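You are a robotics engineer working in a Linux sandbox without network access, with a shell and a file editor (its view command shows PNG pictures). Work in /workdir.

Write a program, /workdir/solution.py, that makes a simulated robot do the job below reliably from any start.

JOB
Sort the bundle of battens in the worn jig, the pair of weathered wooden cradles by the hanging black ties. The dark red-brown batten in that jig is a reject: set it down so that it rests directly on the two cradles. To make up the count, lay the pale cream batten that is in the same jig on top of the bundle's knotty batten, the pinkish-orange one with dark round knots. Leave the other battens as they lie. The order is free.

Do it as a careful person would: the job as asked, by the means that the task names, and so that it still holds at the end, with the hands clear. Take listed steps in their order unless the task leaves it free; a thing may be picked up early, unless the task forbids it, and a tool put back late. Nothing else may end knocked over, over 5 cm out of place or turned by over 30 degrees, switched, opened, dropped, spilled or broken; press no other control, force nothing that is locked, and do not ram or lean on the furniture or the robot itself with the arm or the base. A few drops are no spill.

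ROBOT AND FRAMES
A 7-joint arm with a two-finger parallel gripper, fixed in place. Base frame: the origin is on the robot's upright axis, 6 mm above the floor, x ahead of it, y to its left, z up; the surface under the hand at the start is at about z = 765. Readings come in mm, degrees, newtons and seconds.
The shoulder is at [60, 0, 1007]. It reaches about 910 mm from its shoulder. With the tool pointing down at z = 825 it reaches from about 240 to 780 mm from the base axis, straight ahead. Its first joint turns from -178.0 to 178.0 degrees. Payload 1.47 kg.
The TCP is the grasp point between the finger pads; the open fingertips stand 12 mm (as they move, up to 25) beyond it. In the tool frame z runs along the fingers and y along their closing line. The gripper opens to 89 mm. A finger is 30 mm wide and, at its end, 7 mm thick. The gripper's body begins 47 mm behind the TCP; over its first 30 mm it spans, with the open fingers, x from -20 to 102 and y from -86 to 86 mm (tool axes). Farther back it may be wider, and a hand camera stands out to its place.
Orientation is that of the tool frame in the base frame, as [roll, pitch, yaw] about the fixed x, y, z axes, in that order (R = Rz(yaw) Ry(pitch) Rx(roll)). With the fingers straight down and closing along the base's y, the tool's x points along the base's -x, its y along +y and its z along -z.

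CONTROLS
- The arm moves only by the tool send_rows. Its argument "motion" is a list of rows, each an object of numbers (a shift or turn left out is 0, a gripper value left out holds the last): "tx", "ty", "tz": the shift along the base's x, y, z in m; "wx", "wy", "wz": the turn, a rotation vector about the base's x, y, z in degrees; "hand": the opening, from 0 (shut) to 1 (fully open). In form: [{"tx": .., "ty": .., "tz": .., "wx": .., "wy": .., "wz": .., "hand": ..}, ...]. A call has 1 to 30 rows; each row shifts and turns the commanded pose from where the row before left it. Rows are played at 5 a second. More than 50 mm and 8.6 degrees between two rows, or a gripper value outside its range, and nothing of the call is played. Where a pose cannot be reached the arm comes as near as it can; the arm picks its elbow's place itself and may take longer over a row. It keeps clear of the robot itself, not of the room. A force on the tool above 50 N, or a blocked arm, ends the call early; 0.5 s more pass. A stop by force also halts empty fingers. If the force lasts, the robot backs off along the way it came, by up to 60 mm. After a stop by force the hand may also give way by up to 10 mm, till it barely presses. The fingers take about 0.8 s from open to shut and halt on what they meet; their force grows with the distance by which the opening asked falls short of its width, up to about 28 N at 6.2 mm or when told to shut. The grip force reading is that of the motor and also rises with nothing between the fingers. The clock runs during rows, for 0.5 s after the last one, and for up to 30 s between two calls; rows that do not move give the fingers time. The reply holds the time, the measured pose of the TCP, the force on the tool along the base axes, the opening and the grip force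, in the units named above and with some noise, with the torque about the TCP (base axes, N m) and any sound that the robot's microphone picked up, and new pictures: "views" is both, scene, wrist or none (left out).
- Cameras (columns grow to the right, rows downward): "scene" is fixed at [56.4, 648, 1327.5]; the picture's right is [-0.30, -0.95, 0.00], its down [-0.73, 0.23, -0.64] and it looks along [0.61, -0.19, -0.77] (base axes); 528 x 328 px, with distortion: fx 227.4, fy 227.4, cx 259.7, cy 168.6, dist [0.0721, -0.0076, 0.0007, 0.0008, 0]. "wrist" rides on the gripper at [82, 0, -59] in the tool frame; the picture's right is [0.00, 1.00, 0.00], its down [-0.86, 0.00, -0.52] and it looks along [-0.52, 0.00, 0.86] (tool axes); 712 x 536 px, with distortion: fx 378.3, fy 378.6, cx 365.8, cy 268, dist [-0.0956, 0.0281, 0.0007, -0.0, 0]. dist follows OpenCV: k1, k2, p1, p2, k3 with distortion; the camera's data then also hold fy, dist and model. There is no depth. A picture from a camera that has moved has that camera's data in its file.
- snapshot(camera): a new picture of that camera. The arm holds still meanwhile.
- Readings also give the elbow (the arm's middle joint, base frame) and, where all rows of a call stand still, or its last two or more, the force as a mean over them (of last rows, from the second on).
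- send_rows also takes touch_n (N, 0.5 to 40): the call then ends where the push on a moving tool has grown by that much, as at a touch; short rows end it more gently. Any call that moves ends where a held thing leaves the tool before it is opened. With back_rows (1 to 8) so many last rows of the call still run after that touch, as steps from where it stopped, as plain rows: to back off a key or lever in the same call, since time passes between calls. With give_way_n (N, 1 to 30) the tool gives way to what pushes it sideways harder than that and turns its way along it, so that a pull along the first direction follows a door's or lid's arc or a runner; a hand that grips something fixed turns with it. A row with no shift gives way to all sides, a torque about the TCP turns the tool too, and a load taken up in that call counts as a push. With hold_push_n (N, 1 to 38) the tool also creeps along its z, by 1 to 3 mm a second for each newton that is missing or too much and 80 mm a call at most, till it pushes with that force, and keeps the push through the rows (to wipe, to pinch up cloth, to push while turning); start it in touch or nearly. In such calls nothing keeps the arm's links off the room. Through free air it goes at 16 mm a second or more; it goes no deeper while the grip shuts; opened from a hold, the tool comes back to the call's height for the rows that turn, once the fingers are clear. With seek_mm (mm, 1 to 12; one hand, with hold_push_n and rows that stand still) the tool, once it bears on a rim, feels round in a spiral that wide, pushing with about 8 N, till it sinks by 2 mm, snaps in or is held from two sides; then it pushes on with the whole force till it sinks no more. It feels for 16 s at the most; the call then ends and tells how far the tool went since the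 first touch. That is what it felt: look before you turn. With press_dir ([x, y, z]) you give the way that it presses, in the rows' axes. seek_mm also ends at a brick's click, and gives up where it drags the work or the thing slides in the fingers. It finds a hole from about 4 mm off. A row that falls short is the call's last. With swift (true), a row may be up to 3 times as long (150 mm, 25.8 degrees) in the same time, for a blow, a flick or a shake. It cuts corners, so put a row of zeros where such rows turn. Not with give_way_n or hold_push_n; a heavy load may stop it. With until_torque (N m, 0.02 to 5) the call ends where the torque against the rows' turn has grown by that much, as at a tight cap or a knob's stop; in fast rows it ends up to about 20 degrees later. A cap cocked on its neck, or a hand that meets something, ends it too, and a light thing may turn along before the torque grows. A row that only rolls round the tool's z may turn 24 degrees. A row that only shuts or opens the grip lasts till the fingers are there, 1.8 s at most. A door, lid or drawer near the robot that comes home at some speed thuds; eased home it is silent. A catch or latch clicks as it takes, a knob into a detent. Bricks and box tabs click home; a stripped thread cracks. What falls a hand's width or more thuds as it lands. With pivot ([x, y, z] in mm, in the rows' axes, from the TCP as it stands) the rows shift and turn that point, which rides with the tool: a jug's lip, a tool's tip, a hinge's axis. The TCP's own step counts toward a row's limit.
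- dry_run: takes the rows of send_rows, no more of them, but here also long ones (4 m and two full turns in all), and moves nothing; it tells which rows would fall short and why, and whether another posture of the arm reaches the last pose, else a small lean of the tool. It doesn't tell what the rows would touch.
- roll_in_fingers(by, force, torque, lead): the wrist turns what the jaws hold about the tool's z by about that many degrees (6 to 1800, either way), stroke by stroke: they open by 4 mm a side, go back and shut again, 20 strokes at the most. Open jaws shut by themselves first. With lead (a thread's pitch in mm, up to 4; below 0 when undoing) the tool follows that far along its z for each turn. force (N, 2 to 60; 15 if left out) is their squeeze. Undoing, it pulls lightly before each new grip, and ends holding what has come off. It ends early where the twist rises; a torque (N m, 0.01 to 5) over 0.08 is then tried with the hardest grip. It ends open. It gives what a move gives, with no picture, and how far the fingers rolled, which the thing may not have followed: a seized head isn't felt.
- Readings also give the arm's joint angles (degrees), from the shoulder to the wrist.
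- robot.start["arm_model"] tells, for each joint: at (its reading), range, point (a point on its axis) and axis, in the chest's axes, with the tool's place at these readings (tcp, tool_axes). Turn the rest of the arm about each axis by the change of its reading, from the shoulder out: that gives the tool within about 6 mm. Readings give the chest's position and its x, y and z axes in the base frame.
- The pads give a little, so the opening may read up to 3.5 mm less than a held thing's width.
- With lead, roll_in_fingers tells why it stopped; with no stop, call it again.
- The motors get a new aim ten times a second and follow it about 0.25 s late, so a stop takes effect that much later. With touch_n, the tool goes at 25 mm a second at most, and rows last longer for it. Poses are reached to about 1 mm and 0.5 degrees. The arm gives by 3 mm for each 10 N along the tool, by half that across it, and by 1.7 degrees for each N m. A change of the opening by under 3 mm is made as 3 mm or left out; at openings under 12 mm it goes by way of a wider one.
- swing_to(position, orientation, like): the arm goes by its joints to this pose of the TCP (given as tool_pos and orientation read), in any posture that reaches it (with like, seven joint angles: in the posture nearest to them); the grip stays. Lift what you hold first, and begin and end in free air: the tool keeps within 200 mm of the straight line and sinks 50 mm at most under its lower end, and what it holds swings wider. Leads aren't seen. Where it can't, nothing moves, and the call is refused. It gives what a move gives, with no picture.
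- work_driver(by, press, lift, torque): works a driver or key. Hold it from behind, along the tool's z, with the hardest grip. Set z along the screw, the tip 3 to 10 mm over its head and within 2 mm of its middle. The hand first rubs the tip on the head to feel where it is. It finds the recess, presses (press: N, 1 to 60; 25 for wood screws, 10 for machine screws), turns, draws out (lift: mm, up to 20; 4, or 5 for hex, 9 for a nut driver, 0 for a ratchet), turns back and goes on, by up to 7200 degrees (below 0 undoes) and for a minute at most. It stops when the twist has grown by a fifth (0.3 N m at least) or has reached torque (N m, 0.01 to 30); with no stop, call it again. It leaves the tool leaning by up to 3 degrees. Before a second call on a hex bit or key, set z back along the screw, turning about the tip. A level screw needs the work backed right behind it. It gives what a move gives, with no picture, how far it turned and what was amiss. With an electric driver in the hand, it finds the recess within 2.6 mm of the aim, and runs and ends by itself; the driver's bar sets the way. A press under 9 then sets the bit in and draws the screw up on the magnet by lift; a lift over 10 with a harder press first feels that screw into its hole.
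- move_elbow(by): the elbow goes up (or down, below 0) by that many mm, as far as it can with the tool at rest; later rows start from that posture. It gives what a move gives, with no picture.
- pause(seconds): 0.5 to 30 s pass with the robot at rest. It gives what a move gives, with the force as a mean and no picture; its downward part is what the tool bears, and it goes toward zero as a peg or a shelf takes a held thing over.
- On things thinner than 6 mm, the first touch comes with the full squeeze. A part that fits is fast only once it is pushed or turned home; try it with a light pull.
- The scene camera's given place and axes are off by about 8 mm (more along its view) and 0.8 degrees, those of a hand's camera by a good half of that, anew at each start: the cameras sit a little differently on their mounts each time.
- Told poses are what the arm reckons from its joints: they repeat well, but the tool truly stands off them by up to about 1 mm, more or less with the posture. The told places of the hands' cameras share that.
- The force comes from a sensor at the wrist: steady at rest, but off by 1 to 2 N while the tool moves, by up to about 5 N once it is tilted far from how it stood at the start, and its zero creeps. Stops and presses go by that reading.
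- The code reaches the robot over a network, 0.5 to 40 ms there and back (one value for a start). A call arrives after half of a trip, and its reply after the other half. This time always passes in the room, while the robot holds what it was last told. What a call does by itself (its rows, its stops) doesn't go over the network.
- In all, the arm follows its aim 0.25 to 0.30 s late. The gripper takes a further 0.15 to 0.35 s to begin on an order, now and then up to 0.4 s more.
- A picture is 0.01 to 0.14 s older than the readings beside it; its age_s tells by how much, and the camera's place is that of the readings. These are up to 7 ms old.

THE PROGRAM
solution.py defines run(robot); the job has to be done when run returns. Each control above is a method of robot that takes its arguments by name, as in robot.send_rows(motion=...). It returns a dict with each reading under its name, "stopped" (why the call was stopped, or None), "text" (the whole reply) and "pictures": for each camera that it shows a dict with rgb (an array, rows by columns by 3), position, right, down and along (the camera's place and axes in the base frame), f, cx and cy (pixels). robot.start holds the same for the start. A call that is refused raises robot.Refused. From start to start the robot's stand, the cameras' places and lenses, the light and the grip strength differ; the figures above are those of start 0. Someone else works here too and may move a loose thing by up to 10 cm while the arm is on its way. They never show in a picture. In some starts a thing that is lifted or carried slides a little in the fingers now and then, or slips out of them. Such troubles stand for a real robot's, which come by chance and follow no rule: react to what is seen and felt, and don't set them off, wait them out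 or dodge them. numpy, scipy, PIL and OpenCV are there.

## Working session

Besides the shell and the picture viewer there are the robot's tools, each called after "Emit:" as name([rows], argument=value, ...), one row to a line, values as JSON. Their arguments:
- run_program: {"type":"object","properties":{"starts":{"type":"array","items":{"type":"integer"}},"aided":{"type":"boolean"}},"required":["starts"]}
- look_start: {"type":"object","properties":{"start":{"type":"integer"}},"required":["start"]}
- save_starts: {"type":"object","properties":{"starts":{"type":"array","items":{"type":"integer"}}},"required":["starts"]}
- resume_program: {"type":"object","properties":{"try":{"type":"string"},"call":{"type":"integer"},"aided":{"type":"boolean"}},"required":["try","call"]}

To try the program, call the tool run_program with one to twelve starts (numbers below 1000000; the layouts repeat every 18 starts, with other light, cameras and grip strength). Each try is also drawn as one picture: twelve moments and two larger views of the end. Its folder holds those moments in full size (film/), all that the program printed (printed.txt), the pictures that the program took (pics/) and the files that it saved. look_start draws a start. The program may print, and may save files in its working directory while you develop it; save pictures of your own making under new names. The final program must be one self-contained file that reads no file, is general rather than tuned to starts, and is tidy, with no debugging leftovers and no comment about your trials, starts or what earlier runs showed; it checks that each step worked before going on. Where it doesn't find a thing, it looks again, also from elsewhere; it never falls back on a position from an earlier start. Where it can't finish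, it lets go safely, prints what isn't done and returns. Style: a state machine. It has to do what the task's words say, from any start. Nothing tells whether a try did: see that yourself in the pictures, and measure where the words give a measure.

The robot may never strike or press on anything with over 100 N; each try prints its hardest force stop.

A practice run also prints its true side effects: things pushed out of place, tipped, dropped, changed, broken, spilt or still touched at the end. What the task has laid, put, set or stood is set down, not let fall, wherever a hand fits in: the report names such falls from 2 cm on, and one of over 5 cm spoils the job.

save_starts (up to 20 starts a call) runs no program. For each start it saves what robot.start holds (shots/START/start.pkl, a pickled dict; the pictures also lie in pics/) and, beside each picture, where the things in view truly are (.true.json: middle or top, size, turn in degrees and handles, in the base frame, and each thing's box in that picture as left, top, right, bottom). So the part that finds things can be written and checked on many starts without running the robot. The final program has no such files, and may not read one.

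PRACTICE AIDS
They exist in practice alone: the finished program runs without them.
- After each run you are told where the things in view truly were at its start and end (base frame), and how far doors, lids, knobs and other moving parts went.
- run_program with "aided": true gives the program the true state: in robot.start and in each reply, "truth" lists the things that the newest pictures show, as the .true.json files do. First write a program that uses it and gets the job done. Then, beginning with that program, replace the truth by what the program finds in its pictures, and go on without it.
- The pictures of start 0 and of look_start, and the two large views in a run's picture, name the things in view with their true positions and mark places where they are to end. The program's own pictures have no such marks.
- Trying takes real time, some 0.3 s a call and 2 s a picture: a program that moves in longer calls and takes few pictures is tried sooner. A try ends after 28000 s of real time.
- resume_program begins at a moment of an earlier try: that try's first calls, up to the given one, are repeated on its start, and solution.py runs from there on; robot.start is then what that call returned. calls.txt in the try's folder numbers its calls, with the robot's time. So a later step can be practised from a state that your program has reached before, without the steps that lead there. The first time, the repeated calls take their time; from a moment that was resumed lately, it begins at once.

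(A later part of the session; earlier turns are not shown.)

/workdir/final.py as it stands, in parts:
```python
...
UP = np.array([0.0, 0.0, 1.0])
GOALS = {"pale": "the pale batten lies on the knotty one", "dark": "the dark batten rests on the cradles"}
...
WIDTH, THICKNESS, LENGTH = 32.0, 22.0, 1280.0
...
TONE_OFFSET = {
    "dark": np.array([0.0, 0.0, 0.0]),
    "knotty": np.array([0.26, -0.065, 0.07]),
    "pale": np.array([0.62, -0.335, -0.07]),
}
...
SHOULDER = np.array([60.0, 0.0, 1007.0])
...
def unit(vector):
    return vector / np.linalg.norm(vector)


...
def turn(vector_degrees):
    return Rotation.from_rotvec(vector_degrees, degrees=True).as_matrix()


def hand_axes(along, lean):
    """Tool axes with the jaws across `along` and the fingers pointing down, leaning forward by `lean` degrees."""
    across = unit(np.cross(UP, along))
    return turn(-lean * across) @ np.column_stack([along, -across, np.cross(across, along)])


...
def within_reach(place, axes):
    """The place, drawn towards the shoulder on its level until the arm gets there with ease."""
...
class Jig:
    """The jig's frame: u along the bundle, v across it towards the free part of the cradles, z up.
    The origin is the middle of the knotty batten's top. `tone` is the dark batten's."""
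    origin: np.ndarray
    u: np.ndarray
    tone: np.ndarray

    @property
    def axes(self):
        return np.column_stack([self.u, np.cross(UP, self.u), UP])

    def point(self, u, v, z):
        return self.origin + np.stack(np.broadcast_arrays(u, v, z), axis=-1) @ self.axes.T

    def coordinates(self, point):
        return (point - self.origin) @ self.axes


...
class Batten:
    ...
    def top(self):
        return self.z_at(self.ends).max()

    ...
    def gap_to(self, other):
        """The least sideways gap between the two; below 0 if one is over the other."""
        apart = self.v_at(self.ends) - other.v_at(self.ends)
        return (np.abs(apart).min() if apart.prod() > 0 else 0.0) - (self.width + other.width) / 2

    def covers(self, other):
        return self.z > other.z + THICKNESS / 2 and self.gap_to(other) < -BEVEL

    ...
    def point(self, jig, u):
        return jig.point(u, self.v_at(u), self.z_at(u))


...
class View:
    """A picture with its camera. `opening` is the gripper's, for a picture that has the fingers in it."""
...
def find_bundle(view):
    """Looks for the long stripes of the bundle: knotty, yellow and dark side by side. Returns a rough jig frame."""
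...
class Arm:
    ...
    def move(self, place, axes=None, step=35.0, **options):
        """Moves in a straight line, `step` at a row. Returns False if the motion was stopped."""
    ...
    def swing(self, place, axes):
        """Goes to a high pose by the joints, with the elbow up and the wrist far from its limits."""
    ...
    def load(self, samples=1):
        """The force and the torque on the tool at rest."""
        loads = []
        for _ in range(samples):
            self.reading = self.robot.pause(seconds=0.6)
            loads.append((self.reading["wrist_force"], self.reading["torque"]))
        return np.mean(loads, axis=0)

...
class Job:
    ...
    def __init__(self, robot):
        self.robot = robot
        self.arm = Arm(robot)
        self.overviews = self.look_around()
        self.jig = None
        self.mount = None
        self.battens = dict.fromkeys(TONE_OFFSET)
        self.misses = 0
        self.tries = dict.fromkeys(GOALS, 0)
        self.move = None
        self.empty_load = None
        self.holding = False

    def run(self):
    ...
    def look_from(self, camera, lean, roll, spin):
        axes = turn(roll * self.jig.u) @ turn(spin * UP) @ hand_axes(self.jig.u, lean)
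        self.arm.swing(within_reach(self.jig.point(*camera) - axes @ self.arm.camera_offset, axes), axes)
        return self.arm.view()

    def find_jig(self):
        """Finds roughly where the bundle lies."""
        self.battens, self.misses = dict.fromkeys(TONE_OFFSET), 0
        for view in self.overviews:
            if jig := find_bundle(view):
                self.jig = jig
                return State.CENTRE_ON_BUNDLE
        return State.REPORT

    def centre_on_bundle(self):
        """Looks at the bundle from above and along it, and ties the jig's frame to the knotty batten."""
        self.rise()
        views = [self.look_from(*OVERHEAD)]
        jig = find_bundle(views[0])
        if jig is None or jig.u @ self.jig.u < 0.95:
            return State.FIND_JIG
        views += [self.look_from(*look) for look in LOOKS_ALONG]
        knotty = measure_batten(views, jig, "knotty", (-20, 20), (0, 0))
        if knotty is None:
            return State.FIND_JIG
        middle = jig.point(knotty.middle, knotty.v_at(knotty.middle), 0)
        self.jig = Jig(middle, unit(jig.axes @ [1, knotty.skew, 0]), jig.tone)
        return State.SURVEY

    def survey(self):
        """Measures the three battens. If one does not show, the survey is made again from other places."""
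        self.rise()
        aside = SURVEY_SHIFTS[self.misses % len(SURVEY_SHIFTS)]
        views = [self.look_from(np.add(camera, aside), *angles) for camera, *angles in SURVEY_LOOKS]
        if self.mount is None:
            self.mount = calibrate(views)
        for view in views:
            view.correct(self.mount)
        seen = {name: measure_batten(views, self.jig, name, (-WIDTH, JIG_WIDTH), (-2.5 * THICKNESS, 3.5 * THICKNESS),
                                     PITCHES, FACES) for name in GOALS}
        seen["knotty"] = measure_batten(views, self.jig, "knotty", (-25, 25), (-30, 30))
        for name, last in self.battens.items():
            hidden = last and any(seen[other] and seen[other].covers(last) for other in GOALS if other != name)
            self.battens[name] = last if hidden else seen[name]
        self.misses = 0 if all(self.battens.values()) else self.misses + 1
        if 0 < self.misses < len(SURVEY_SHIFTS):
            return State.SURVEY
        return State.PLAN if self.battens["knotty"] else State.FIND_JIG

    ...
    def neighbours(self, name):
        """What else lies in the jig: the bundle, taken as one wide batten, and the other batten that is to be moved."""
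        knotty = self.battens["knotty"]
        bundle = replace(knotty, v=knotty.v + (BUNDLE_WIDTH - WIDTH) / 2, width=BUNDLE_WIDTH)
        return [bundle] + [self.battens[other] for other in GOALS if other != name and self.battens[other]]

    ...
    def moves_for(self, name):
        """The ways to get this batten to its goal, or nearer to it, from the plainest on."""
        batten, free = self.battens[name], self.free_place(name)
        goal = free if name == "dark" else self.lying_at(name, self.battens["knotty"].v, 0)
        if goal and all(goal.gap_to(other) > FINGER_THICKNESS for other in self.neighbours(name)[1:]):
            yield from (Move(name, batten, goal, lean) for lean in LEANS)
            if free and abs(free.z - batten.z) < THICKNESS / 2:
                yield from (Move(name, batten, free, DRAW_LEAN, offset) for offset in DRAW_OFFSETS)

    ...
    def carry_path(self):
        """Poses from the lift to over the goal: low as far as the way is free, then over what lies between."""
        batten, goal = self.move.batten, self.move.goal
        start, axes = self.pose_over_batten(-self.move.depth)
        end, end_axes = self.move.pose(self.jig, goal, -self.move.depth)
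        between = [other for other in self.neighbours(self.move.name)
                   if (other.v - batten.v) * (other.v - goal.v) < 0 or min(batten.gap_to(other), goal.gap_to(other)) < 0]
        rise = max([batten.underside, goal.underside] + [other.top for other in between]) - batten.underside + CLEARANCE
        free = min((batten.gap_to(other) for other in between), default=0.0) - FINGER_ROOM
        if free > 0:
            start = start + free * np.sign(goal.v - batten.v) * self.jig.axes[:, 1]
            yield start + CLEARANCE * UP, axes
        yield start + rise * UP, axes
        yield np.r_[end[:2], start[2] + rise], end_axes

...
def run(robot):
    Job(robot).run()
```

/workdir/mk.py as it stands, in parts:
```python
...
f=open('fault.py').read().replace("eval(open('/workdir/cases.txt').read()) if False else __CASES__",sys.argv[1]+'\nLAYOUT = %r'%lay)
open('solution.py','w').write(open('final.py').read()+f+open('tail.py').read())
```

Emit:
run_program(starts=[1,2,3,4,5,7,8,9,11,12], aided=true)

```text
start 1: the program ran to its end; ended at 230 s after 164 calls; force stops 0; side effects: none; picture: runs/012_start1/film.png
truly, at the start (base frame, mm): dark heartwood batten middle [658.0, 24.0, 881.0], turned -51.0 degrees; worn bundling jig top [696.0, 56.0, 826.0], turned -51.0 degrees; pale sapwood batten middle [747.0, 97.0, 837.0], turned -51.0 degrees; knotty batten middle [612.0, -29.0, 859.0], turned -52.0 degrees; bark splinter middle [543.0, 528.0, 768.0], turned -51.0 degrees; wooden batten middle [654.0, 24.0, 859.0], turned -52.0 degrees; wooden batten middle [636.0, -5.0, 859.0], turned -52.0 degrees; wooden batten middle [638.0, -8.0, 837.0], turned -52.0 degrees; wooden batten middle [666.0, 9.0, 837.0], turned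 -52.0 degrees; wooden batten middle [837.0, 322.0, 799.0], turned -55.0 degrees
truly, at the end (base frame, mm): dark heartwood batten middle [720.0, 53.0, 837.0], turned -51.0 degrees; worn bundling jig top [696.0, 56.0, 826.0], turned -51.0 degrees; pale sapwood batten middle [611.0, -29.0, 881.0], turned -52.0 degrees; knotty batten middle [613.0, -29.0, 859.0], turned -52.0 degrees; wooden batten middle [636.0, -5.0, 859.0], turned -52.0 degrees; wooden batten middle [654.0, 24.0, 859.0], turned -52.0 degrees; wooden batten middle [638.0, -8.0, 837.0], turned -52.0 degrees; wooden batten middle [666.0, 9.0, 837.0], turned -52.0 degrees
pale batten: the hand does not get over it; looking again
done: the pale batten lies on the knotty one
done: the dark batten rests on the cradles

start 2: the program ran to its end; ended at 252 s after 188 calls; force stops 0; side effects: none; picture: runs/012_start2/film.png
truly, at the start (base frame, mm): dark heartwood batten middle [584.0, 58.0, 880.0], turned -39.0 degrees; worn bundling jig top [616.0, 96.0, 825.0], turned -39.0 degrees; pale sapwood batten middle [657.0, 146.0, 836.0], turned -39.0 degrees; knotty batten middle [551.0, -4.0, 858.0], turned -40.0 degrees; wooden batten middle [569.0, 24.0, 858.0], turned -40.0 degrees; wooden batten middle [548.0, -1.0, 836.0], turned -40.0 degrees; wooden batten middle [581.0, 56.0, 858.0], turned -40.0 degrees; wooden batten middle [595.0, 45.0, 836.0], turned -40.0 degrees
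truly, at the end (base frame, mm): dark heartwood batten middle [636.0, 101.0, 836.0], turned -40.0 degrees; worn bundling jig top [616.0, 96.0, 825.0], turned -39.0 degrees; pale sapwood batten middle [550.0, -2.0, 880.0], turned -40.0 degrees; knotty batten middle [551.0, -4.0, 858.0], turned -40.0 degrees; wooden batten middle [569.0, 24.0, 858.0], turned -40.0 degrees; wooden batten middle [581.0, 56.0, 858.0], turned -40.0 degrees; wooden batten middle [572.0, 22.0, 836.0], turned -40.0 degrees; wooden batten middle [595.0, 45.0, 836.0], turned -40.0 degrees
pale batten: it is not held at its middle; looking again
done: the pale batten lies on the knotty one
done: the dark batten rests on the cradles

start 3: the program ran to its end; ended at 344 s after 252 calls; force stops 0; side effects: none; picture: runs/012_start3/film.png
truly, at the start (base frame, mm): dark heartwood batten middle [687.0, 101.0, 884.0], turned -46.0 degrees; worn bundling jig top [723.0, 136.0, 829.0], turned -46.0 degrees; pale sapwood batten middle [770.0, 181.0, 840.0], turned -46.0 degrees; knotty batten middle [646.0, 44.0, 862.0], turned -47.0 degrees; wooden batten middle [644.0, 47.0, 840.0], turned -47.0 degrees; wooden batten middle [668.0, 70.0, 862.0], turned -47.0 degrees; wooden batten middle [684.0, 100.0, 862.0], turned -47.0 degrees; wooden batten middle [670.0, 67.0, 840.0], turned -47.0 degrees; wooden batten middle [696.0, 87.0, 840.0], turned -47.0 degrees
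truly, at the end (base frame, mm): dark heartwood batten middle [795.0, 187.0, 840.0], turned -47.0 degrees; worn bundling jig top [723.0, 136.0, 829.0], turned -46.0 degrees; pale sapwood batten middle [644.0, 47.0, 884.0], turned -47.0 degrees; knotty batten middle [646.0, 44.0, 862.0], turned -47.0 degrees; wooden batten middle [668.0, 70.0, 862.0], turned -47.0 degrees; wooden batten middle [684.0, 100.0, 862.0], turned -47.0 degrees; wooden batten middle [644.0, 47.0, 840.0], turned -47.0 degrees; wooden batten middle [670.0, 67.0, 840.0], turned -47.0 degrees; wooden batten middle [696.0, 87.0, 840.0], turned -47.0 degrees
pale batten: it does not hang in the jaws; looking again
pale batten: the fingers do not get down beside it; looking again
done: the pale batten lies on the knotty one
done: the dark batten rests on the cradles

start 4: the program ran to its end; ended at 250 s after 186 calls; force stops 0; side effects: none; picture: runs/012_start4/film.png
truly, at the start (base frame, mm): dark heartwood batten middle [647.0, 106.0, 889.0], turned -39.0 degrees; worn bundling jig top [679.0, 144.0, 834.0], turned -39.0 degrees; pale sapwood batten middle [720.0, 195.0, 845.0], turned -39.0 degrees; knotty batten middle [614.0, 45.0, 867.0], turned -40.0 degrees; wooden batten middle [611.0, 47.0, 845.0], turned -40.0 degrees
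truly, at the end (base frame, mm): dark heartwood batten middle [698.0, 147.0, 845.0], turned -40.0 degrees; worn bundling jig top [679.0, 144.0, 834.0], turned -39.0 degrees; pale sapwood batten middle [611.0, 46.0, 889.0], turned -40.0 degrees; knotty batten middle [614.0, 45.0, 867.0], turned -40.0 degrees; wooden batten middle [632.0, 72.0, 867.0], turned -40.0 degrees; wooden batten middle [644.0, 104.0, 867.0], turned -40.0 degrees; wooden batten middle [611.0, 47.0, 845.0], turned -40.0 degrees; wooden batten middle [635.0, 70.0, 845.0], turned -40.0 degrees; wooden batten middle [659.0, 93.0, 845.0], turned -40.0 degrees
dark batten: it is not held at its middle; looking again
done: the pale batten lies on the knotty one
done: the dark batten rests on the cradles

start 5: the program ran to its end; ended at 249 s after 183 calls; force stops 0; side effects: none; picture: runs/012_start5/film.png
truly, at the start (base frame, mm): dark heartwood batten middle [610.0, 78.0, 880.0], turned -47.0 degrees; worn bundling jig top [646.0, 112.0, 825.0], turned -47.0 degrees; pale sapwood batten middle [694.0, 157.0, 836.0], turned -47.0 degrees; knotty batten middle [569.0, 21.0, 858.0], turned -47.0 degrees; wooden batten middle [567.0, 24.0, 836.0], turned -47.0 degrees; wooden batten middle [591.0, 46.0, 858.0], turned -47.0 degrees; wooden batten middle [607.0, 77.0, 858.0], turned -47.0 degrees
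truly, at the end (base frame, mm): dark heartwood batten middle [669.0, 113.0, 836.0], turned -47.0 degrees; worn bundling jig top [646.0, 112.0, 825.0], turned -47.0 degrees; pale sapwood batten middle [568.0, 23.0, 880.0], turned -47.0 degrees; knotty batten middle [569.0, 21.0, 858.0], turned -47.0 degrees; wooden batten middle [591.0, 46.0, 858.0], turned -47.0 degrees; wooden batten middle [607.0, 77.0, 858.0], turned -47.0 degrees; wooden batten middle [567.0, 24.0, 836.0], turned -47.0 degrees; wooden batten middle [593.0, 44.0, 836.0], turned -47.0 degrees; wooden batten middle [620.0, 63.0, 836.0], turned -47.0 degrees
dark batten: it is not held at its middle; looking again
done: the pale batten lies on the knotty one
done: the dark batten rests on the cradles

start 7: the program ran to its end; ended at 194 s after 140 calls; force stops 0; side effects: none; picture: runs/012_start7/film.png
truly, at the start (base frame, mm): dark heartwood batten middle [592.0, 192.0, 889.0], turned -42.0 degrees; worn bundling jig top [625.0, 229.0, 834.0], turned -42.0 degrees; pale sapwood batten middle [669.0, 278.0, 845.0], turned -42.0 degrees; knotty batten middle [556.0, 132.0, 867.0], turned -42.0 degrees; wooden batten middle [576.0, 159.0, 867.0], turned -42.0 degrees; wooden batten middle [553.0, 135.0, 845.0], turned -42.0 degrees; wooden batten middle [589.0, 191.0, 867.0], turned -42.0 degrees
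truly, at the end (base frame, mm): dark heartwood batten middle [646.0, 232.0, 845.0], turned -43.0 degrees; worn bundling jig top [625.0, 229.0, 834.0], turned -42.0 degrees; pale sapwood batten middle [539.0, 149.0, 889.0], turned -42.0 degrees; knotty batten middle [556.0, 132.0, 867.0], turned -42.0 degrees; wooden batten middle [576.0, 159.0, 867.0], turned -42.0 degrees; wooden batten middle [589.0, 191.0, 867.0], turned -42.0 degrees; wooden batten middle [553.0, 135.0, 845.0], turned -42.0 degrees; wooden batten middle [578.0, 157.0, 845.0], turned -42.0 degrees; wooden batten middle [603.0, 179.0, 845.0], turned -42.0 degrees
done: the pale batten lies on the knotty one
done: the dark batten rests on the cradles

start 8: the program ran to its end; ended at 246 s after 177 calls; force stops 0; side effects: none; picture: runs/012_start8/film.png
truly, at the start (base frame, mm): dark heartwood batten middle [612.0, 114.0, 889.0], turned -50.0 degrees; worn bundling jig top [651.0, 146.0, 834.0], turned -50.0 degrees; pale sapwood batten middle [701.0, 187.0, 845.0], turned -50.0 degrees; knotty batten middle [567.0, 60.0, 867.0], turned -51.0 degrees; wooden batten middle [609.0, 113.0, 867.0], turned -51.0 degrees; wooden batten middle [590.0, 84.0, 867.0], turned -51.0 degrees; wooden batten middle [565.0, 63.0, 845.0], turned -51.0 degrees; wooden batten middle [593.0, 81.0, 845.0], turned -51.0 degrees; wooden batten middle [621.0, 99.0, 845.0], turned -51.0 degrees
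truly, at the end (base frame, mm): dark heartwood batten middle [671.0, 145.0, 845.0], turned -51.0 degrees; worn bundling jig top [651.0, 146.0, 834.0], turned -50.0 degrees; pale sapwood batten middle [573.0, 54.0, 889.0], turned -51.0 degrees; knotty batten middle [567.0, 60.0, 867.0], turned -51.0 degrees; wooden batten middle [590.0, 84.0, 867.0], turned -51.0 degrees; wooden batten middle [609.0, 113.0, 867.0], turned -51.0 degrees; wooden batten middle [565.0, 63.0, 845.0], turned -51.0 degrees; wooden batten middle [593.0, 81.0, 845.0], turned -51.0 degrees; wooden batten middle [621.0, 99.0, 845.0], turned -51.0 degrees
pale batten: it is not held at its middle; looking again
done: the pale batten lies on the knotty one
done: the dark batten rests on the cradles

start 9: the program ran to its end; ended at 192 s after 141 calls; force stops 0; side effects: none; picture: runs/012_start9/film.png
truly, at the start (base frame, mm): dark heartwood batten middle [534.0, 176.0, 875.0], turned -38.0 degrees; worn bundling jig top [565.0, 215.0, 820.0], turned -38.0 degrees; pale sapwood batten middle [606.0, 266.0, 831.0], turned -38.0 degrees; knotty batten middle [502.0, 115.0, 853.0], turned -39.0 degrees; wooden batten middle [531.0, 175.0, 853.0], turned -39.0 degrees; wooden batten middle [519.0, 142.0, 853.0], turned -39.0 degrees; bark splinter middle [313.0, 643.0, 762.0], turned -38.0 degrees; wooden batten middle [546.0, 163.0, 831.0], turned -39.0 degrees; wooden batten middle [522.0, 140.0, 831.0], turned -39.0 degrees; wooden batten middle [645.0, 505.0, 792.0], turned -42.0 degrees; wooden batten middle [499.0, 117.0, 831.0], turned -39.0 degrees
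truly, at the end (base frame, mm): dark heartwood batten middle [586.0, 218.0, 831.0], turned -39.0 degrees; worn bundling jig top [565.0, 215.0, 820.0], turned -38.0 degrees; pale sapwood batten middle [516.0, 103.0, 875.0], turned -40.0 degrees; knotty batten middle [502.0, 115.0, 853.0], turned -39.0 degrees; wooden batten middle [519.0, 142.0, 853.0], turned -39.0 degrees; wooden batten middle [531.0, 175.0, 853.0], turned -39.0 degrees; wooden batten middle [522.0, 140.0, 831.0], turned -39.0 degrees; wooden batten middle [546.0, 163.0, 831.0], turned -39.0 degrees
done: the pale batten lies on the knotty one
done: the dark batten rests on the cradles

start 11: the program ran to its end; ended at 242 s after 184 calls; force stops 0; side effects: none; picture: runs/012_start11/film.png
truly, at the start (base frame, mm): dark heartwood batten middle [665.0, 164.0, 880.0], turned -40.0 degrees; worn bundling jig top [697.0, 202.0, 825.0], turned -40.0 degrees; pale sapwood batten middle [739.0, 252.0, 836.0], turned -40.0 degrees; knotty batten middle [630.0, 103.0, 858.0], turned -41.0 degrees; wooden batten middle [627.0, 106.0, 836.0], turned -41.0 degrees; wooden batten middle [649.0, 131.0, 858.0], turned -41.0 degrees; wooden batten middle [662.0, 163.0, 858.0], turned -41.0 degrees
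truly, at the end (base frame, mm): dark heartwood batten middle [718.0, 205.0, 836.0], turned -41.0 degrees; worn bundling jig top [697.0, 202.0, 825.0], turned -40.0 degrees; pale sapwood batten middle [629.0, 106.0, 880.0], turned -41.0 degrees; knotty batten middle [630.0, 104.0, 858.0], turned -41.0 degrees; wooden batten middle [649.0, 131.0, 858.0], turned -41.0 degrees; wooden batten middle [662.0, 163.0, 858.0], turned -41.0 degrees; wooden batten middle [627.0, 106.0, 836.0], turned -41.0 degrees; wooden batten middle [652.0, 129.0, 836.0], turned -41.0 degrees; wooden batten middle [676.0, 151.0, 836.0], turned -41.0 degrees
dark batten: it is not held at its middle; looking again
done: the pale batten lies on the knotty one
done: the dark batten rests on the cradles

start 12: the program ran to its end; ended at 247 s after 187 calls; force stops 0; side effects: none; picture: runs/012_start12/film.png
truly, at the start (base frame, mm): dark heartwood batten middle [655.0, 157.0, 894.0], turned -49.0 degrees; worn bundling jig top [693.0, 190.0, 839.0], turned -49.0 degrees; pale sapwood batten middle [742.0, 232.0, 850.0], turned -49.0 degrees; knotty batten middle [612.0, 102.0, 872.0], turned -50.0 degrees; wooden batten middle [609.0, 105.0, 850.0], turned -50.0 degrees; wooden batten middle [634.0, 126.0, 872.0], turned -50.0 degrees; wooden batten middle [652.0, 156.0, 872.0], turned -50.0 degrees
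truly, at the end (base frame, mm): dark heartwood batten middle [765.0, 235.0, 850.0], turned -50.0 degrees; worn bundling jig top [693.0, 190.0, 839.0], turned -49.0 degrees; pale sapwood batten middle [610.0, 103.0, 894.0], turned -50.0 degrees; knotty batten middle [612.0, 102.0, 872.0], turned -50.0 degrees; wooden batten middle [634.0, 126.0, 872.0], turned -50.0 degrees; wooden batten middle [652.0, 156.0, 872.0], turned -50.0 degrees; wooden batten middle [609.0, 105.0, 850.0], turned -50.0 degrees; wooden batten middle [637.0, 124.0, 850.0], turned -50.0 degrees; wooden batten middle [664.0, 142.0, 850.0], turned -50.0 degrees
pale batten: it does not hang in the jaws; looking again
done: the pale batten lies on the knotty one
done: the dark batten rests on the cradles
```

```bash
cd /workdir; for s in 1 2 3 4 5 7 8 9 11 12; do echo -n "$s: "; grep -E "CASE|hold|^    (pale|dark) [0-9]" runs/012_start$s/notes.txt | sed -E 's/ +hold W //; s/ lever /,/; s/ None//; s/ True goal.*//; s/ it .*/!/' | tr '\n' ' '; echo; done; sed -n 6,22p runs/012_start1/notes.txt | cut -c1-200; grep -A12 -B3 "hold.*middle" runs/012_start8/notes.txt | cut -c1-160 | head -40; grep -B14 "grip -> LET_GO" runs/012_start3/notes.txt | cut -c1-170
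```

```text
1: CASE [1] ('stale', 'pale', 'approach', 64, 0)     pale 0 0.0     pale 0 0.0 5.7,0 5.7,1 5.5,2 5.4,6 5.4,5     dark 0 0.0 5.4,1 5.9,-12 5.3,-5 5.4,0 
2: CASE [2] ('stale', 'pale', 'approach', 35, 0)     pale 0 0.0 5.6,-35!     pale 0 0.0 5.8,-4 5.8,4 5.8,1 6.0,0 5.2,4     dark 0 0.0 6.2,-4 6.6,1 6.4,13 5.8,-5 
3: CASE [3] ('drop', 'pale', 122)     pale 20 0.0 5.8,-8 -0.1,10!     pale 25 150 False goal v 135.6 z -17.5     pale 25 30 False goal v 135.7 z -18.4     dark 30 0.0 5.7,-2 5.9,-12 6.0,0 5.9,1     pale 5 0.0 5.6,9 5.6,-3 5.3,-7 5.1,3 5.6,-1 
4: CASE [4] ('stale', 'dark', 'approach', 50, 0)     pale 0 0.0 5.6,-6 5.5,-3 5.5,-2 5.5,1 5.7,-1     dark 0 0.0 5.9,-45!     dark 0 0.0 5.9,5 5.9,6 5.8,5 5.9,5 
5: CASE [5] ('stale', 'dark', 'approach', -35, 0)     pale 0 0.0 5.8,-4 5.8,-4 5.4,15 5.5,2 5.4,5     dark 0 0.0 5.9,41!     dark 0 0.0 5.7,8 6.3,-2 5.9,6 5.7,3 
7: CASE [7] ('stale', 'pale', 'approach', 20, 0)     pale 0 0.0 5.5,-8 5.7,-6 5.7,-13 5.5,-9 5.4,12     dark 0 0.0 6.2,-1 6.0,-5 5.9,2 6.0,4 
8: CASE [8] ('stale', 'pale', 'approach', 70, 0)     pale 0 0.0 5.4,-30!     pale 0 0.0 5.7,0 5.5,11 5.8,5 5.4,6 5.6,1     dark 0 0.0 6.2,4 6.4,12 6.4,9 6.4,2 
9: CASE [9] ('stale', 'pale', 'approach', -22, 0)     pale 0 0.0 5.5,23 5.5,21 5.5,21 5.5,22 5.6,14     dark 0 0.0 5.6,8 5.6,1 5.6,3 5.6,3 
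11: CASE [11] ('stale', 'dark', 'approach', 90, 0)     pale 15 0.0 5.9,3 5.9,0 5.8,3 5.7,3 5.8,-9     dark 0 0.0 5.3,-43!     dark 0 0.0 5.8,2 5.8,5 5.7,-3 5.7,-0 
12: CASE [12] ('drop', 'pale', 128)     pale 15 0.0 5.7,6 -0.1,10!     dark 30 0.0 5.8,1 5.7,5 6.0,2 5.9,1     pale 0 0.0 5.6,-2 5.6,-4 5.7,1 5.5,2 
survey -> PLAN t 22.6 cpu 8.5 [-18.6 -35.4 284.9] F [0.7, 0.1, -0.1] w 88.8 J [-22. -20.  16. 117.  16.  53. -21.]
    dark v 65.9 skew 5.9 z 23.6 pitch 0.1 w 32 ends -619 650 mid 16 clar 0.71
    knotty v -1.4 skew 1.2 z 2.5 pitch 0.8 w 32 ends -628 686 mid 29 clar 0.79
    pale v 182.5 skew 6.3 z -20.9 pitch -1.5 w 32 ends -616 650 mid 17 clar 0.72
plan -> APPROACH t 22.6 cpu 0.0 [-18.6 -35.4 284.9] F [0.7, 0.1, -0.1] w 88.8 J [-22. -20.  16. 117.  16.  53. -21.]
    pale 0 0.0 True goal v -1.4 z 24.5
      truth dark h [21.9 67.9 22. ] 0.4 0
      truth worn b [ 20.6 117.5 -33. ] 0.4 None
      truth pale s [ 20.4 183.  -22. ] 0.4 0
      truth knotty [34.6 -1.1  0. ] -0.6 0
approach -> FEEL_HEIGHT t 35.0 cpu 0.0 [ 44.4 129.9 113.5] F [0.4, -0.3, -0.4] w 88.8 J [ 4. 43.  0. 52. -0. 85. 55.]
feel_height -> LET_GO t 43.5 cpu 0.0 [ 70.4 167.   38. ] F [0.4, 0.1, 0.2] w 10.9 J [ 4. 67.  0. 23. -0. 91. 55.]
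    z -20.9
let_go -> SURVEY t 45.9 cpu 0.0 [ 43.1 128.6 107.9] F [0.5, 0.4, 0.0] w 10.9 J [ 4. 42.  0. 55.  0. 83. 55.]
survey -> PLAN t 60.4 cpu 5.9 [-19.3 -35.1 284.6] F [0.4, -0.1, 0.1] w 88.8 J [-23. -20.  16. 117.  17.  53. -21.]
    dark v 67.0 skew 5.8 z 21.1 pitch 1.2 w 32 ends -616 653 mid 18 clar 0.68
    knotty v -0.8 skew 0.5 z -0.3 pitch 0.5 w 32 ends -625 692 mid 34 clar 0.79
    z -14.0
grip -> LIFT t 54.4 cpu 0.0 [ 77.  183.4  -8.3] F [-1.2, 0.1, 0.1] w 32.1 J [13. 54. -3. 53.  3. 73. 61.]
      truth pale s [ 14.  183.5  -4. ] 0.9 1
    hold W 5.4 lever -30 it is not held at its middle
lift -> SET_DOWN t 59.1 cpu 0.0 [ 76.6 184.1   3.3] F [-0.3, 0.1, -5.3] w 32.1 J [13. 54. -3. 51.  3. 75. 61.]
      stopped stopped in row 9: the force on the tool changed by as much as was asked; the commanded pos [-0.1, -0.1, -3.8]
      truth pale s [ 14.  183.5 -14. ] 0.9 0
set_down -> LET_GO t 66.3 cpu 0.0 [ 76.9 184.2  -7.7] F [-1.3, 1.8, 0.0] w 32.1 J [13. 55. -3. 52.  3. 73. 61.]
      truth pale s [ 14.8 182.9 -14. ] -0.1 0
let_go -> SURVEY t 70.8 cpu 0.0 [ 64.9 161.4  90.5] F [-0.6, 0.2, 0.6] w 51.6 J [13. 45. -4. 53.  3. 82. 61.]
survey -> PLAN t 85.3 cpu 6.0 [-18.7 -35.6 284.8] F [0.2, 0.6, 0.5] w 88.8 J [ 35. -29. -20. 123. -15.  54.  12.]
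    dark v 66.5 skew 4.6 z 29.6 pitch -0.4 w 32 ends -619 647 mid 14 clar 0.73
    knotty v -0.6 skew -0.7 z 8.5 pitch 0.8 w 32 ends -628 683 mid 28 clar 0.80
    pale v 183.2 skew 3.9 z -15.3 pitch 0.1 w 32 ends nan 644 mid 4 clar 0.77
plan -> APPROACH t 85.3 cpu 0.0 [-18.7 -35.6 284.8] F [0.2, 0.6, 0.5] w 88.8 J [ 35. -29. -20. 123. -15.  54.  12.]
    pale 0 0.0 True goal v -0.6 z 30.5
let_go -> SURVEY t 75.3 cpu 0.0 [-21.8 121.8 180.5] F [-0.1, -0.2, 0.0] w 0.0 J [ 26.  38. -14.  54.  -9.  79.  64.]
      truth bark s [-478.6  288.1  -88. ] 0.4 0
survey -> PLAN t 90.3 cpu 6.0 [-18.4 -35.8 285.4] F [-0.3, 0.2, -0.1] w 88.4 J [-20.  -8.  20. 106.  12.  52. -18.]
    dark v 62.4 skew 3.8 z 25.5 pitch 0.3 w 32 ends -649 617 mid -16 clar 0.72
    knotty v -5.4 skew -1.8 z 4.5 pitch 0.7 w 32 ends -658 653 mid -2 clar 0.80
    pale v 126.6 skew 0.6 z -18.7 pitch 0.1 w 32 ends -646 617 mid -14 clar 0.80
plan -> APPROACH t 90.3 cpu 0.0 [-18.4 -35.8 285.4] F [-0.3, 0.2, -0.1] w 88.4 J [-20.  -8.  20. 106.  12.  52. -18.]
    pale 25 150 False goal v 135.6 z -17.5
approach -> FEEL_HEIGHT t 100.2 cpu 0.0 [-175.1  127.4  120. ] F [-0.5, -0.1, 0.7] w 88.4 J [ 50.  26. -22.  84. -16.  66.  83.]
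      stopped stopped in row 8: the force on the tool changed by as much as was asked; the commanded pos [-0.2, 0.0, 0.9]
feel_height -> GRIP t 109.1 cpu 0.0 [-175.   127.1   10.3] F [-0.2, 0.0, 0.9] w 10.5 J [ 49.  32. -21.  94. -18.  52.  89.]
    z -18.7
      stopped stopped in row 7: the force on the tool changed by as much as was asked; the commanded pos [0.0, 0.5, 0.4]
      truth pale s [-17.7 125.6 -19. ] 0.4 0
grip -> LET_GO t 115.8 cpu 0.0 [-174.5  132.1   -3.7] F [0.0, 0.5, 0.4] w 45.1 J [ 49.  34. -21.  93. -17.  50.  89.]
```

```bash
cd /workdir; python - <<'E'
s=open('final.py').read()
def rep(a,b):
    global s
    assert s.count(a)==1,(s.count(a),a)
    s=s.replace(a,b)
rep("            if free and abs(free.z - batten.z) < THICKNESS / 2:\n","            if free and abs(free.z - batten.z) < THICKNESS / 2 and abs(free.v - batten.v) > WIDTH / 2:\n")
rep("""        for name, last in self.battens.items():
            hidden = last and any(seen[other] and seen[other].covers(last) for other in GOALS if other != name)
            self.battens[name] = last if hidden else seen[name]
""","""        for name, last in self.last_seen.items():
            hidden = last and any(seen[other] and seen[other].covers(last) for other in GOALS if other != name)
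            self.battens[name] = last if hidden else seen[name]
            self.last_seen[name] = self.battens[name] or last
""")
rep("""        self.battens = dict.fromkeys(TONE_OFFSET)
        self.misses = 0
""","""        self.battens = dict.fromkeys(TONE_OFFSET)
        self.last_seen = dict.fromkeys(TONE_OFFSET)
        self.misses = 0
""")
rep("""        self.battens, self.misses = dict.fromkeys(TONE_OFFSET), 0
""","""        self.battens, self.last_seen, self.misses = dict.fromkeys(TONE_OFFSET), dict.fromkeys(TONE_OFFSET), 0
""")
rep('''        """Measures the three battens. If one does not show, the survey is made again from other places."""
''','''        """Measures the three battens; one that another has come to cover keeps its last measures.
        If one does not show, the survey is made again from other places."""
''')
rep("""        between = [other for other in self.neighbours(self.move.name)
                   if (other.v - batten.v) * (other.v - goal.v) < 0 or min(batten.gap_to(other), goal.gap_to(other)) < 0]
""","""        between = [other for other in self.neighbours(self.move.name) if (other.v - batten.v) * (other.v - goal.v) < 0
                   or min(batten.gap_to(other), goal.gap_to(other)) < 0]
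""")
open('final.py','w').write(s)
E
awk 'length>120{print FILENAME": "FNR}' final.py
cat > t8.py <<'E'
# mock robot with bad pictures
import pickle,numpy as np,final as F,warnings,time,sys
from scipy.spatial.transform import Rotation as R
rng=np.random.default_rng(0)
class Refused(Exception): pass
class Mock:
    Refused=Refused
    def __init__(s,mode,good):
        s.start=pickle.load(open('shots/12/start.pkl','rb')); s.r=dict(s.start); s.mode=mode; s.good=good; s.n=0
        s.log=pickle.load(open('runs/011_start12/log.pkl','rb'))[0]
        if good<0:
            for p in s.start['pictures'].values(): p['rgb']=s.bad(p['rgb'])
    def bad(s,a):
        return {'black':0*a,'noise':rng.integers(0,255,a.shape).astype(np.uint8),'flip':np.ascontiguousarray(a[::-1,::-1]),'bgr':np.ascontiguousarray(a[...,::-1])}[s.mode]
    def swing_to(s,position,orientation,like): s.r=dict(s.r,tool_pos=position,orientation=orientation,stopped=None); return s.r
    def send_rows(s,motion,**k):
        p=np.array(s.r['tool_pos'],float)
        for m in motion: p+=[1000*m.get(k,0) for k in('tx','ty','tz')]
        s.r=dict(s.r,tool_pos=p.tolist(),stopped=None); return s.r
    def pause(s,seconds): return s.r
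    def snapshot(s,camera):
        p=dict(s.log[min(s.n,7) if s.n<9 else 3+(s.n-9)%5][1]['wrist'] if camera=='wrist' else s.start['pictures']['scene']); s.n+=1
        if s.n>s.good: p['rgb']=s.bad(p['rgb'])
        return {'pictures':{camera:p}}
for mode in('black','noise','flip','bgr'):
    for good in(-1,1,3,8):
        m=Mock(mode,good); t=time.time(); print('--',mode,good); F.run(m); print('   pics',m.n,round(time.time()-t))
E
python t8.py 2>&1 | awk '{printf "%s | ", substr($0,1,60)} /pics/{print ""}'
```

```text
-- black -1 | NOT done: the pale batten lies on the knotty one | NOT done: the dark batten rests on the cradles |    pics 10 8 | 
-- black 1 | NOT done: the pale batten lies on the knotty one | NOT done: the dark batten rests on the cradles |    pics 13 9 | 
-- black 3 | NOT done: the pale batten lies on the knotty one | NOT done: the dark batten rests on the cradles |    pics 28 24 | 
-- black 8 | pale batten: it is not where it was; looking again | NOT done: the pale batten lies on the knotty one | NOT done: the dark batten rests on the cradles |    pics 34 32 | 
-- noise -1 | NOT done: the pale batten lies on the knotty one | NOT done: the dark batten rests on the cradles |    pics 16 11 | 
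-- noise 1 | NOT done: the pale batten lies on the knotty one | NOT done: the dark batten rests on the cradles |    pics 18 11 | 
-- noise 3 | NOT done: the pale batten lies on the knotty one | NOT done: the dark batten rests on the cradles |    pics 33 28 | 
-- noise 8 | pale batten: it is not where it was; looking again | NOT done: the pale batten lies on the knotty one | NOT done: the dark batten rests on the cradles |    pics 39 35 | 
-- flip -1 | NOT done: the pale batten lies on the knotty one | NOT done: the dark batten rests on the cradles |    pics 44 32 | 
-- flip 1 | NOT done: the pale batten lies on the knotty one | NOT done: the dark batten rests on the cradles |    pics 34 29 | 
-- flip 3 | NOT done: the pale batten lies on the knotty one | NOT done: the dark batten rests on the cradles |    pics 18 21 | 
-- flip 8 | pale batten: it is not where it was; looking again | dark batten: it is not where it was; looking again | dark batten: it is not where it was; looking again | dark batten: its top is not felt; looking again | dark batten: its top is not felt; looking again | dark batten: it is not where it was; looking again | NOT done: the pale batten lies on the knotty one | NOT done: the dark batten rests on the cradles |    pics 54 55 | 
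-- bgr -1 | NOT done: the pale batten lies on the knotty one | NOT done: the dark batten rests on the cradles |    pics 15 11 | 
-- bgr 1 | NOT done: the pale batten lies on the knotty one | NOT done: the dark batten rests on the cradles |    pics 13 8 | 
-- bgr 3 | NOT done: the pale batten lies on the knotty one | NOT done: the dark batten rests on the cradles |    pics 28 26 | 
-- bgr 8 | pale batten: it is not where it was; looking again | NOT done: the pale batten lies on the knotty one | NOT done: the dark batten rests on the cradles |    pics 34 33 | 
```

Emit:
save_starts(starts=[5000,5001,5002,5003,5004,5005,5006,5007,5008,5009,5010,5011,5012,5013,5014,5015,5016,5017,5018,5019])

```text
shots/5000: start.pkl, pics/000_scene.true.json, pics/000_wrist.true.json
shots/5001: start.pkl, pics/000_scene.true.json, pics/000_wrist.true.json
shots/5002: start.pkl, pics/000_scene.true.json, pics/000_wrist.true.json
shots/5003: start.pkl, pics/000_scene.true.json, pics/000_wrist.true.json
shots/5004: start.pkl, pics/000_scene.true.json, pics/000_wrist.true.json
shots/5005: start.pkl, pics/000_scene.true.json, pics/000_wrist.true.json
shots/5006: start.pkl, pics/000_scene.true.json, pics/000_wrist.true.json
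shots/5007: start.pkl, pics/000_scene.true.json, pics/000_wrist.true.json
shots/5008: start.pkl, pics/000_scene.true.json, pics/000_wrist.true.json
shots/5009: start.pkl, pics/000_scene.true.json, pics/000_wrist.true.json
shots/5010: start.pkl, pics/000_scene.true.json, pics/000_wrist.true.json
shots/5011: start.pkl, pics/000_scene.true.json, pics/000_wrist.true.json
shots/5012: start.pkl, pics/000_scene.true.json, pics/000_wrist.true.json
shots/5013: start.pkl, pics/000_scene.true.json, pics/000_wrist.true.json
shots/5014: start.pkl, pics/000_scene.true.json, pics/000_wrist.true.json
shots/5015: start.pkl, pics/000_scene.true.json, pics/000_wrist.true.json
shots/5016: start.pkl, pics/000_scene.true.json, pics/000_wrist.true.json
shots/5017: start.pkl, pics/000_scene.true.json, pics/000_wrist.true.json
shots/5018: start.pkl, pics/000_scene.true.json, pics/000_wrist.true.json
shots/5019: start.pkl, pics/000_scene.true.json, pics/000_wrist.true.json
```

```bash
cd /workdir; cat > t9.py <<'E'
import pickle,json,glob,sys,numpy as np,final as F
F.MIN_STRIPES_OLD=F.MIN_STRIPES
out=[]
for d in sorted(glob.glob('shots/'+sys.argv[1])):
    st=pickle.load(open(d+'/start.pkl','rb')); T=json.load(open(d+'/pics/000_scene.true.json'))
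    T=T if isinstance(T,list) else T['things']
    k=[t for t in T if t['name'].startswith('knotty')][0]
    v=F.View(st['pictures']['scene']); lo=0
    for m in (100,200,400):
        F.MIN_STRIPES=m; jj=F.find_bundle(v)
        if jj is None: break
        j=jj; lo=m
    print(d[6:],lo,lo and (j.coordinates(np.array(k['centre'])).round().tolist(),round(np.degrees(np.arctan2(j.u[1],j.u[0]))-k['yaw'],1)),k['size'],k['centre'],k['yaw'],v.rgb.mean((0,1)).round())
E
python t9.py '50??'; cat final.py tail.py > solution.py
```

```text
5000 400 ([27.0, -7.0, -6.0], np.float64(0.0)) [1314.0, 32.0, 22.0] [514.0, 28.0, 864.0] -46.0 [119. 118. 103.]
5001 400 ([27.0, 15.0, -12.0], np.float64(-0.5)) [1314.0, 32.0, 22.0] [593.0, 91.0, 858.0] -50.0 [149. 140. 117.]
5002 400 ([3.0, -8.0, -9.0], np.float64(0.5)) [1314.0, 32.0, 22.0] [595.0, -80.0, 861.0] -52.0 [118. 113. 106.]
5003 200 ([12.0, 2.0, -3.0], np.float64(-0.0)) [1314.0, 32.0, 22.0] [544.0, 12.0, 867.0] -47.0 [134. 118. 112.]
5004 400 ([272.0, 3.0, -13.0], np.float64(0.0)) [1314.0, 32.0, 22.0] [549.0, -29.0, 857.0] -46.0 [142. 138. 130.]
5005 400 ([40.0, 8.0, -11.0], np.float64(0.0)) [1314.0, 32.0, 22.0] [612.0, -29.0, 859.0] -52.0 [123. 124. 126.]
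5006 400 ([-9.0, -8.0, -12.0], np.float64(1.0)) [1314.0, 32.0, 22.0] [551.0, -4.0, 858.0] -40.0 [129. 125. 120.]
5007 400 ([-32.0, 2.0, -8.0], np.float64(-0.0)) [1314.0, 32.0, 22.0] [646.0, 44.0, 862.0] -47.0 [132. 111. 107.]
5008 400 ([31.0, -3.0, -3.0], np.float64(-0.0)) [1314.0, 32.0, 22.0] [614.0, 45.0, 867.0] -40.0 [145. 134. 128.]
5009 400 ([36.0, -9.0, -12.0], np.float64(0.5)) [1314.0, 32.0, 22.0] [569.0, 21.0, 858.0] -47.0 [142. 129. 120.]
5010 400 ([40.0, -11.0, -7.0], np.float64(1.0)) [1314.0, 32.0, 22.0] [689.0, 53.0, 863.0] -46.0 [120. 115. 111.]
5011 200 ([285.0, -2.0, -3.0], np.float64(-0.0)) [1314.0, 32.0, 22.0] [556.0, 132.0, 867.0] -42.0 [101.  94.  83.]
5012 400 ([84.0, 8.0, -3.0], np.float64(0.5)) [1314.0, 32.0, 22.0] [567.0, 60.0, 867.0] -51.0 [144. 135. 140.]
5013 400 ([38.0, 5.0, -17.0], np.float64(0.0)) [1314.0, 32.0, 22.0] [502.0, 115.0, 853.0] -39.0 [126. 118. 111.]
5014 400 ([-5.0, -7.0, -3.0], np.float64(-0.0)) [1314.0, 32.0, 22.0] [350.0, -473.0, 867.0] -88.0 [129. 118. 102.]
5015 200 ([252.0, -1.0, -12.0], np.float64(0.5)) [1314.0, 32.0, 22.0] [630.0, 103.0, 858.0] -41.0 [133. 117. 110.]
5016 400 ([70.0, -0.0, 2.0], np.float64(0.5)) [1314.0, 32.0, 22.0] [612.0, 102.0, 872.0] -50.0 [115. 113. 109.]
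5017 400 ([56.0, 2.0, 1.0], np.float64(0.5)) [1314.0, 32.0, 22.0] [583.0, -93.0, 871.0] -52.0 [124. 127. 112.]
5018 200 ([310.0, 10.0, -6.0], np.float64(0.5)) [1314.0, 32.0, 22.0] [514.0, 28.0, 864.0] -46.0 [122. 109.  96.]
5019 400 ([62.0, 10.0, -12.0], np.float64(-1.0)) [1314.0, 32.0, 22.0] [593.0, 91.0, 858.0] -50.0 [105. 105. 105.]
```

```bash
cd /workdir; python - <<'E'
s=open('final.py').read()
def rep(a,b):
    global s
    assert s.count(a)==1,(s.count(a),a)
    s=s.replace(a,b)
rep('''    The origin is the middle of the knotty batten's top. `tone` is the dark batten's."""
    origin: np.ndarray
    u: np.ndarray
    tone: np.ndarray
''','''    The origin is the middle of the knotty batten's top."""
    origin: np.ndarray
    u: np.ndarray
    tone: np.ndarray            # the dark batten's
    side: int = 1               # 1 if v points to the left of u, -1 if to the right
''')
rep("np.column_stack([self.u, np.cross(UP, self.u), UP])","np.column_stack([self.u, self.side * np.cross(UP, self.u), UP])")
rep("""        axes = turn(roll * self.jig.u) @ turn(spin * UP) @ hand_axes(self.jig.u, lean)
        self.arm.swing(within_reach(self.jig.point(*camera) - axes @ self.arm.camera_offset, axes), axes)
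""","""        jig = self.jig
        axes = turn(jig.side * roll * jig.u) @ turn(jig.side * spin * UP) @ hand_axes(jig.u, lean)
        self.arm.swing(within_reach(jig.point(*camera) - axes @ self.arm.camera_offset, axes), axes)
""")
rep('''        """Looks at the bundle from above and along it, and ties the jig's frame to the knotty batten."""
''','''        """Looks at the bundle from above and along it. Ties the jig's frame to the knotty batten, with u pointing
        away from the robot."""
''')
rep("""        self.jig = Jig(middle, unit(jig.axes @ [1, knotty.skew, 0]), jig.tone)
""","""        side = 1 if (middle - SHOULDER) @ jig.u > 0 else -1
        self.jig = Jig(middle, side * unit(jig.axes @ [1, knotty.skew, 0]), jig.tone, side)
""")
open('final.py','w').write(s)
open('solution.py','w').write(s.replace("side = 1 if (middle - SHOULDER) @ jig.u > 0 else -1","side = -1")+open('tail.py').read())
E
```

```text
(no output)
```

Emit:
run_program(starts=[9,14,2], aided=true)

```text
start 9: the program ran to its end; ended at 182 s after 139 calls; force stops 0; side effects: none; picture: runs/014_start9/film.png
truly, at the start (base frame, mm): dark heartwood batten middle [534.0, 176.0, 875.0], turned -38.0 degrees; worn bundling jig top [565.0, 215.0, 820.0], turned -38.0 degrees; pale sapwood batten middle [606.0, 266.0, 831.0], turned -38.0 degrees; knotty batten middle [502.0, 115.0, 853.0], turned -39.0 degrees; wooden batten middle [531.0, 175.0, 853.0], turned -39.0 degrees; wooden batten middle [519.0, 142.0, 853.0], turned -39.0 degrees; bark splinter middle [313.0, 643.0, 762.0], turned -38.0 degrees; wooden batten middle [546.0, 163.0, 831.0], turned -39.0 degrees; wooden batten middle [522.0, 140.0, 831.0], turned -39.0 degrees; wooden batten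 middle [645.0, 505.0, 792.0], turned -42.0 degrees; wooden batten middle [499.0, 117.0, 831.0], turned -39.0 degrees
truly, at the end (base frame, mm): dark heartwood batten middle [567.0, 235.0, 831.0], turned -39.0 degrees; worn bundling jig top [565.0, 215.0, 820.0], turned -38.0 degrees; pale sapwood batten middle [481.0, 131.0, 875.0], turned -40.0 degrees; knotty batten middle [502.0, 115.0, 853.0], turned -39.0 degrees; wooden batten middle [519.0, 142.0, 853.0], turned -39.0 degrees; wooden batten middle [531.0, 175.0, 853.0], turned -39.0 degrees; wooden batten middle [522.0, 140.0, 831.0], turned -39.0 degrees; wooden batten middle [546.0, 163.0, 831.0], turned -39.0 degrees
done: the pale batten lies on the knotty one
done: the dark batten rests on the cradles

start 14: the program ran to its end; ended at 183 s after 141 calls; force stops 0; side effects: none; picture: runs/014_start14/film.png
truly, at the start (base frame, mm): dark heartwood batten middle [554.0, 85.0, 886.0], turned -46.0 degrees; worn bundling jig top [590.0, 120.0, 832.0], turned -46.0 degrees; pale sapwood batten middle [637.0, 166.0, 842.0], turned -46.0 degrees; knotty batten middle [514.0, 28.0, 864.0], turned -46.0 degrees; wooden batten middle [511.0, 31.0, 842.0], turned -46.0 degrees; wooden batten middle [535.0, 54.0, 864.0], turned -46.0 degrees; wooden batten middle [538.0, 51.0, 842.0], turned -46.0 degrees; wooden batten middle [551.0, 84.0, 864.0], turned -46.0 degrees; wooden batten middle [564.0, 71.0, 842.0], turned -46.0 degrees
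truly, at the end (base frame, mm): dark heartwood batten middle [595.0, 137.0, 842.0], turned -47.0 degrees; worn bundling jig top [590.0, 120.0, 832.0], turned -46.0 degrees; pale sapwood batten middle [498.0, 46.0, 886.0], turned -46.0 degrees; knotty batten middle [514.0, 28.0, 864.0], turned -46.0 degrees; wooden batten middle [535.0, 54.0, 864.0], turned -46.0 degrees; wooden batten middle [551.0, 84.0, 864.0], turned -46.0 degrees; wooden batten middle [538.0, 51.0, 842.0], turned -46.0 degrees; wooden batten middle [564.0, 71.0, 842.0], turned -46.0 degrees
done: the pale batten lies on the knotty one
done: the dark batten rests on the cradles

start 2: the program ran to its end; ended at 181 s after 144 calls; force stops 0; side effects: none; picture: runs/014_start2/film.png
truly, at the start (base frame, mm): dark heartwood batten middle [584.0, 58.0, 880.0], turned -39.0 degrees; worn bundling jig top [616.0, 96.0, 825.0], turned -39.0 degrees; pale sapwood batten middle [657.0, 146.0, 836.0], turned -39.0 degrees; knotty batten middle [551.0, -4.0, 858.0], turned -40.0 degrees; wooden batten middle [569.0, 24.0, 858.0], turned -40.0 degrees; wooden batten middle [548.0, -1.0, 836.0], turned -40.0 degrees; wooden batten middle [581.0, 56.0, 858.0], turned -40.0 degrees; wooden batten middle [595.0, 45.0, 836.0], turned -40.0 degrees
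truly, at the end (base frame, mm): dark heartwood batten middle [617.0, 117.0, 836.0], turned -40.0 degrees; worn bundling jig top [616.0, 96.0, 825.0], turned -39.0 degrees; pale sapwood batten middle [529.0, 13.0, 880.0], turned -39.0 degrees; knotty batten middle [551.0, -4.0, 858.0], turned -40.0 degrees; wooden batten middle [569.0, 24.0, 858.0], turned -40.0 degrees; wooden batten middle [581.0, 56.0, 858.0], turned -40.0 degrees; wooden batten middle [572.0, 22.0, 836.0], turned -40.0 degrees; wooden batten middle [595.0, 45.0, 836.0], turned -40.0 degrees
done: the pale batten lies on the knotty one
done: the dark batten rests on the cradles
```

```bash
cd /workdir; grep -E "ends|truth (kno|pale)" runs/014_start2/notes.txt | head -8 | cut -c1-150; cat runs/014_start2/printed.txt | cut -c1-200; ls runs/014_start2; python -m pyflakes final.py 2>&1 | head; awk 'length>120{print FILENAME": "FNR}' final.py; for c in $(grep -oE "\b[A-Z][A-Z_]{2,}\b" final.py | sort -u); do n=$(grep -cw $c final.py); [ $n -lt 2 ] && echo unused $c; done; cp final.py solution.py
```

```text
    dark v 71.6 skew -5.7 z 19.3 pitch 0.7 w 32 ends nan 638 mid -2 clar 0.51
    knotty v 4.0 skew 0.1 z -1.1 pitch 0.6 w 32 ends nan 647 mid 7 clar 0.55
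    pale v 188.2 skew -6.6 z -25.4 pitch 1.3 w 32 ends nan 635 mid -5 clar 0.52
      truth pale s [  5.8 187.6 -23. ] -179.0 0
      truth knotty [-9.4  4.5 -1. ] -180.0 0
      truth pale s [  5.7 189.  -23. ] -179.0 0
      truth pale s [  5.7 189.  -11. ] -179.0 0
      truth pale s [  5.9 145.7  -1. ] -179.0 0
done: the pale batten lies on the knotty one
done: the dark batten rests on the cradles
calls.txt
film
film.png
log.pkl
notes.txt
pics
printed.txt
solution.py
python3.13: No module named pyflakes
unused BORDER_CONSTANT
unused NOT
```

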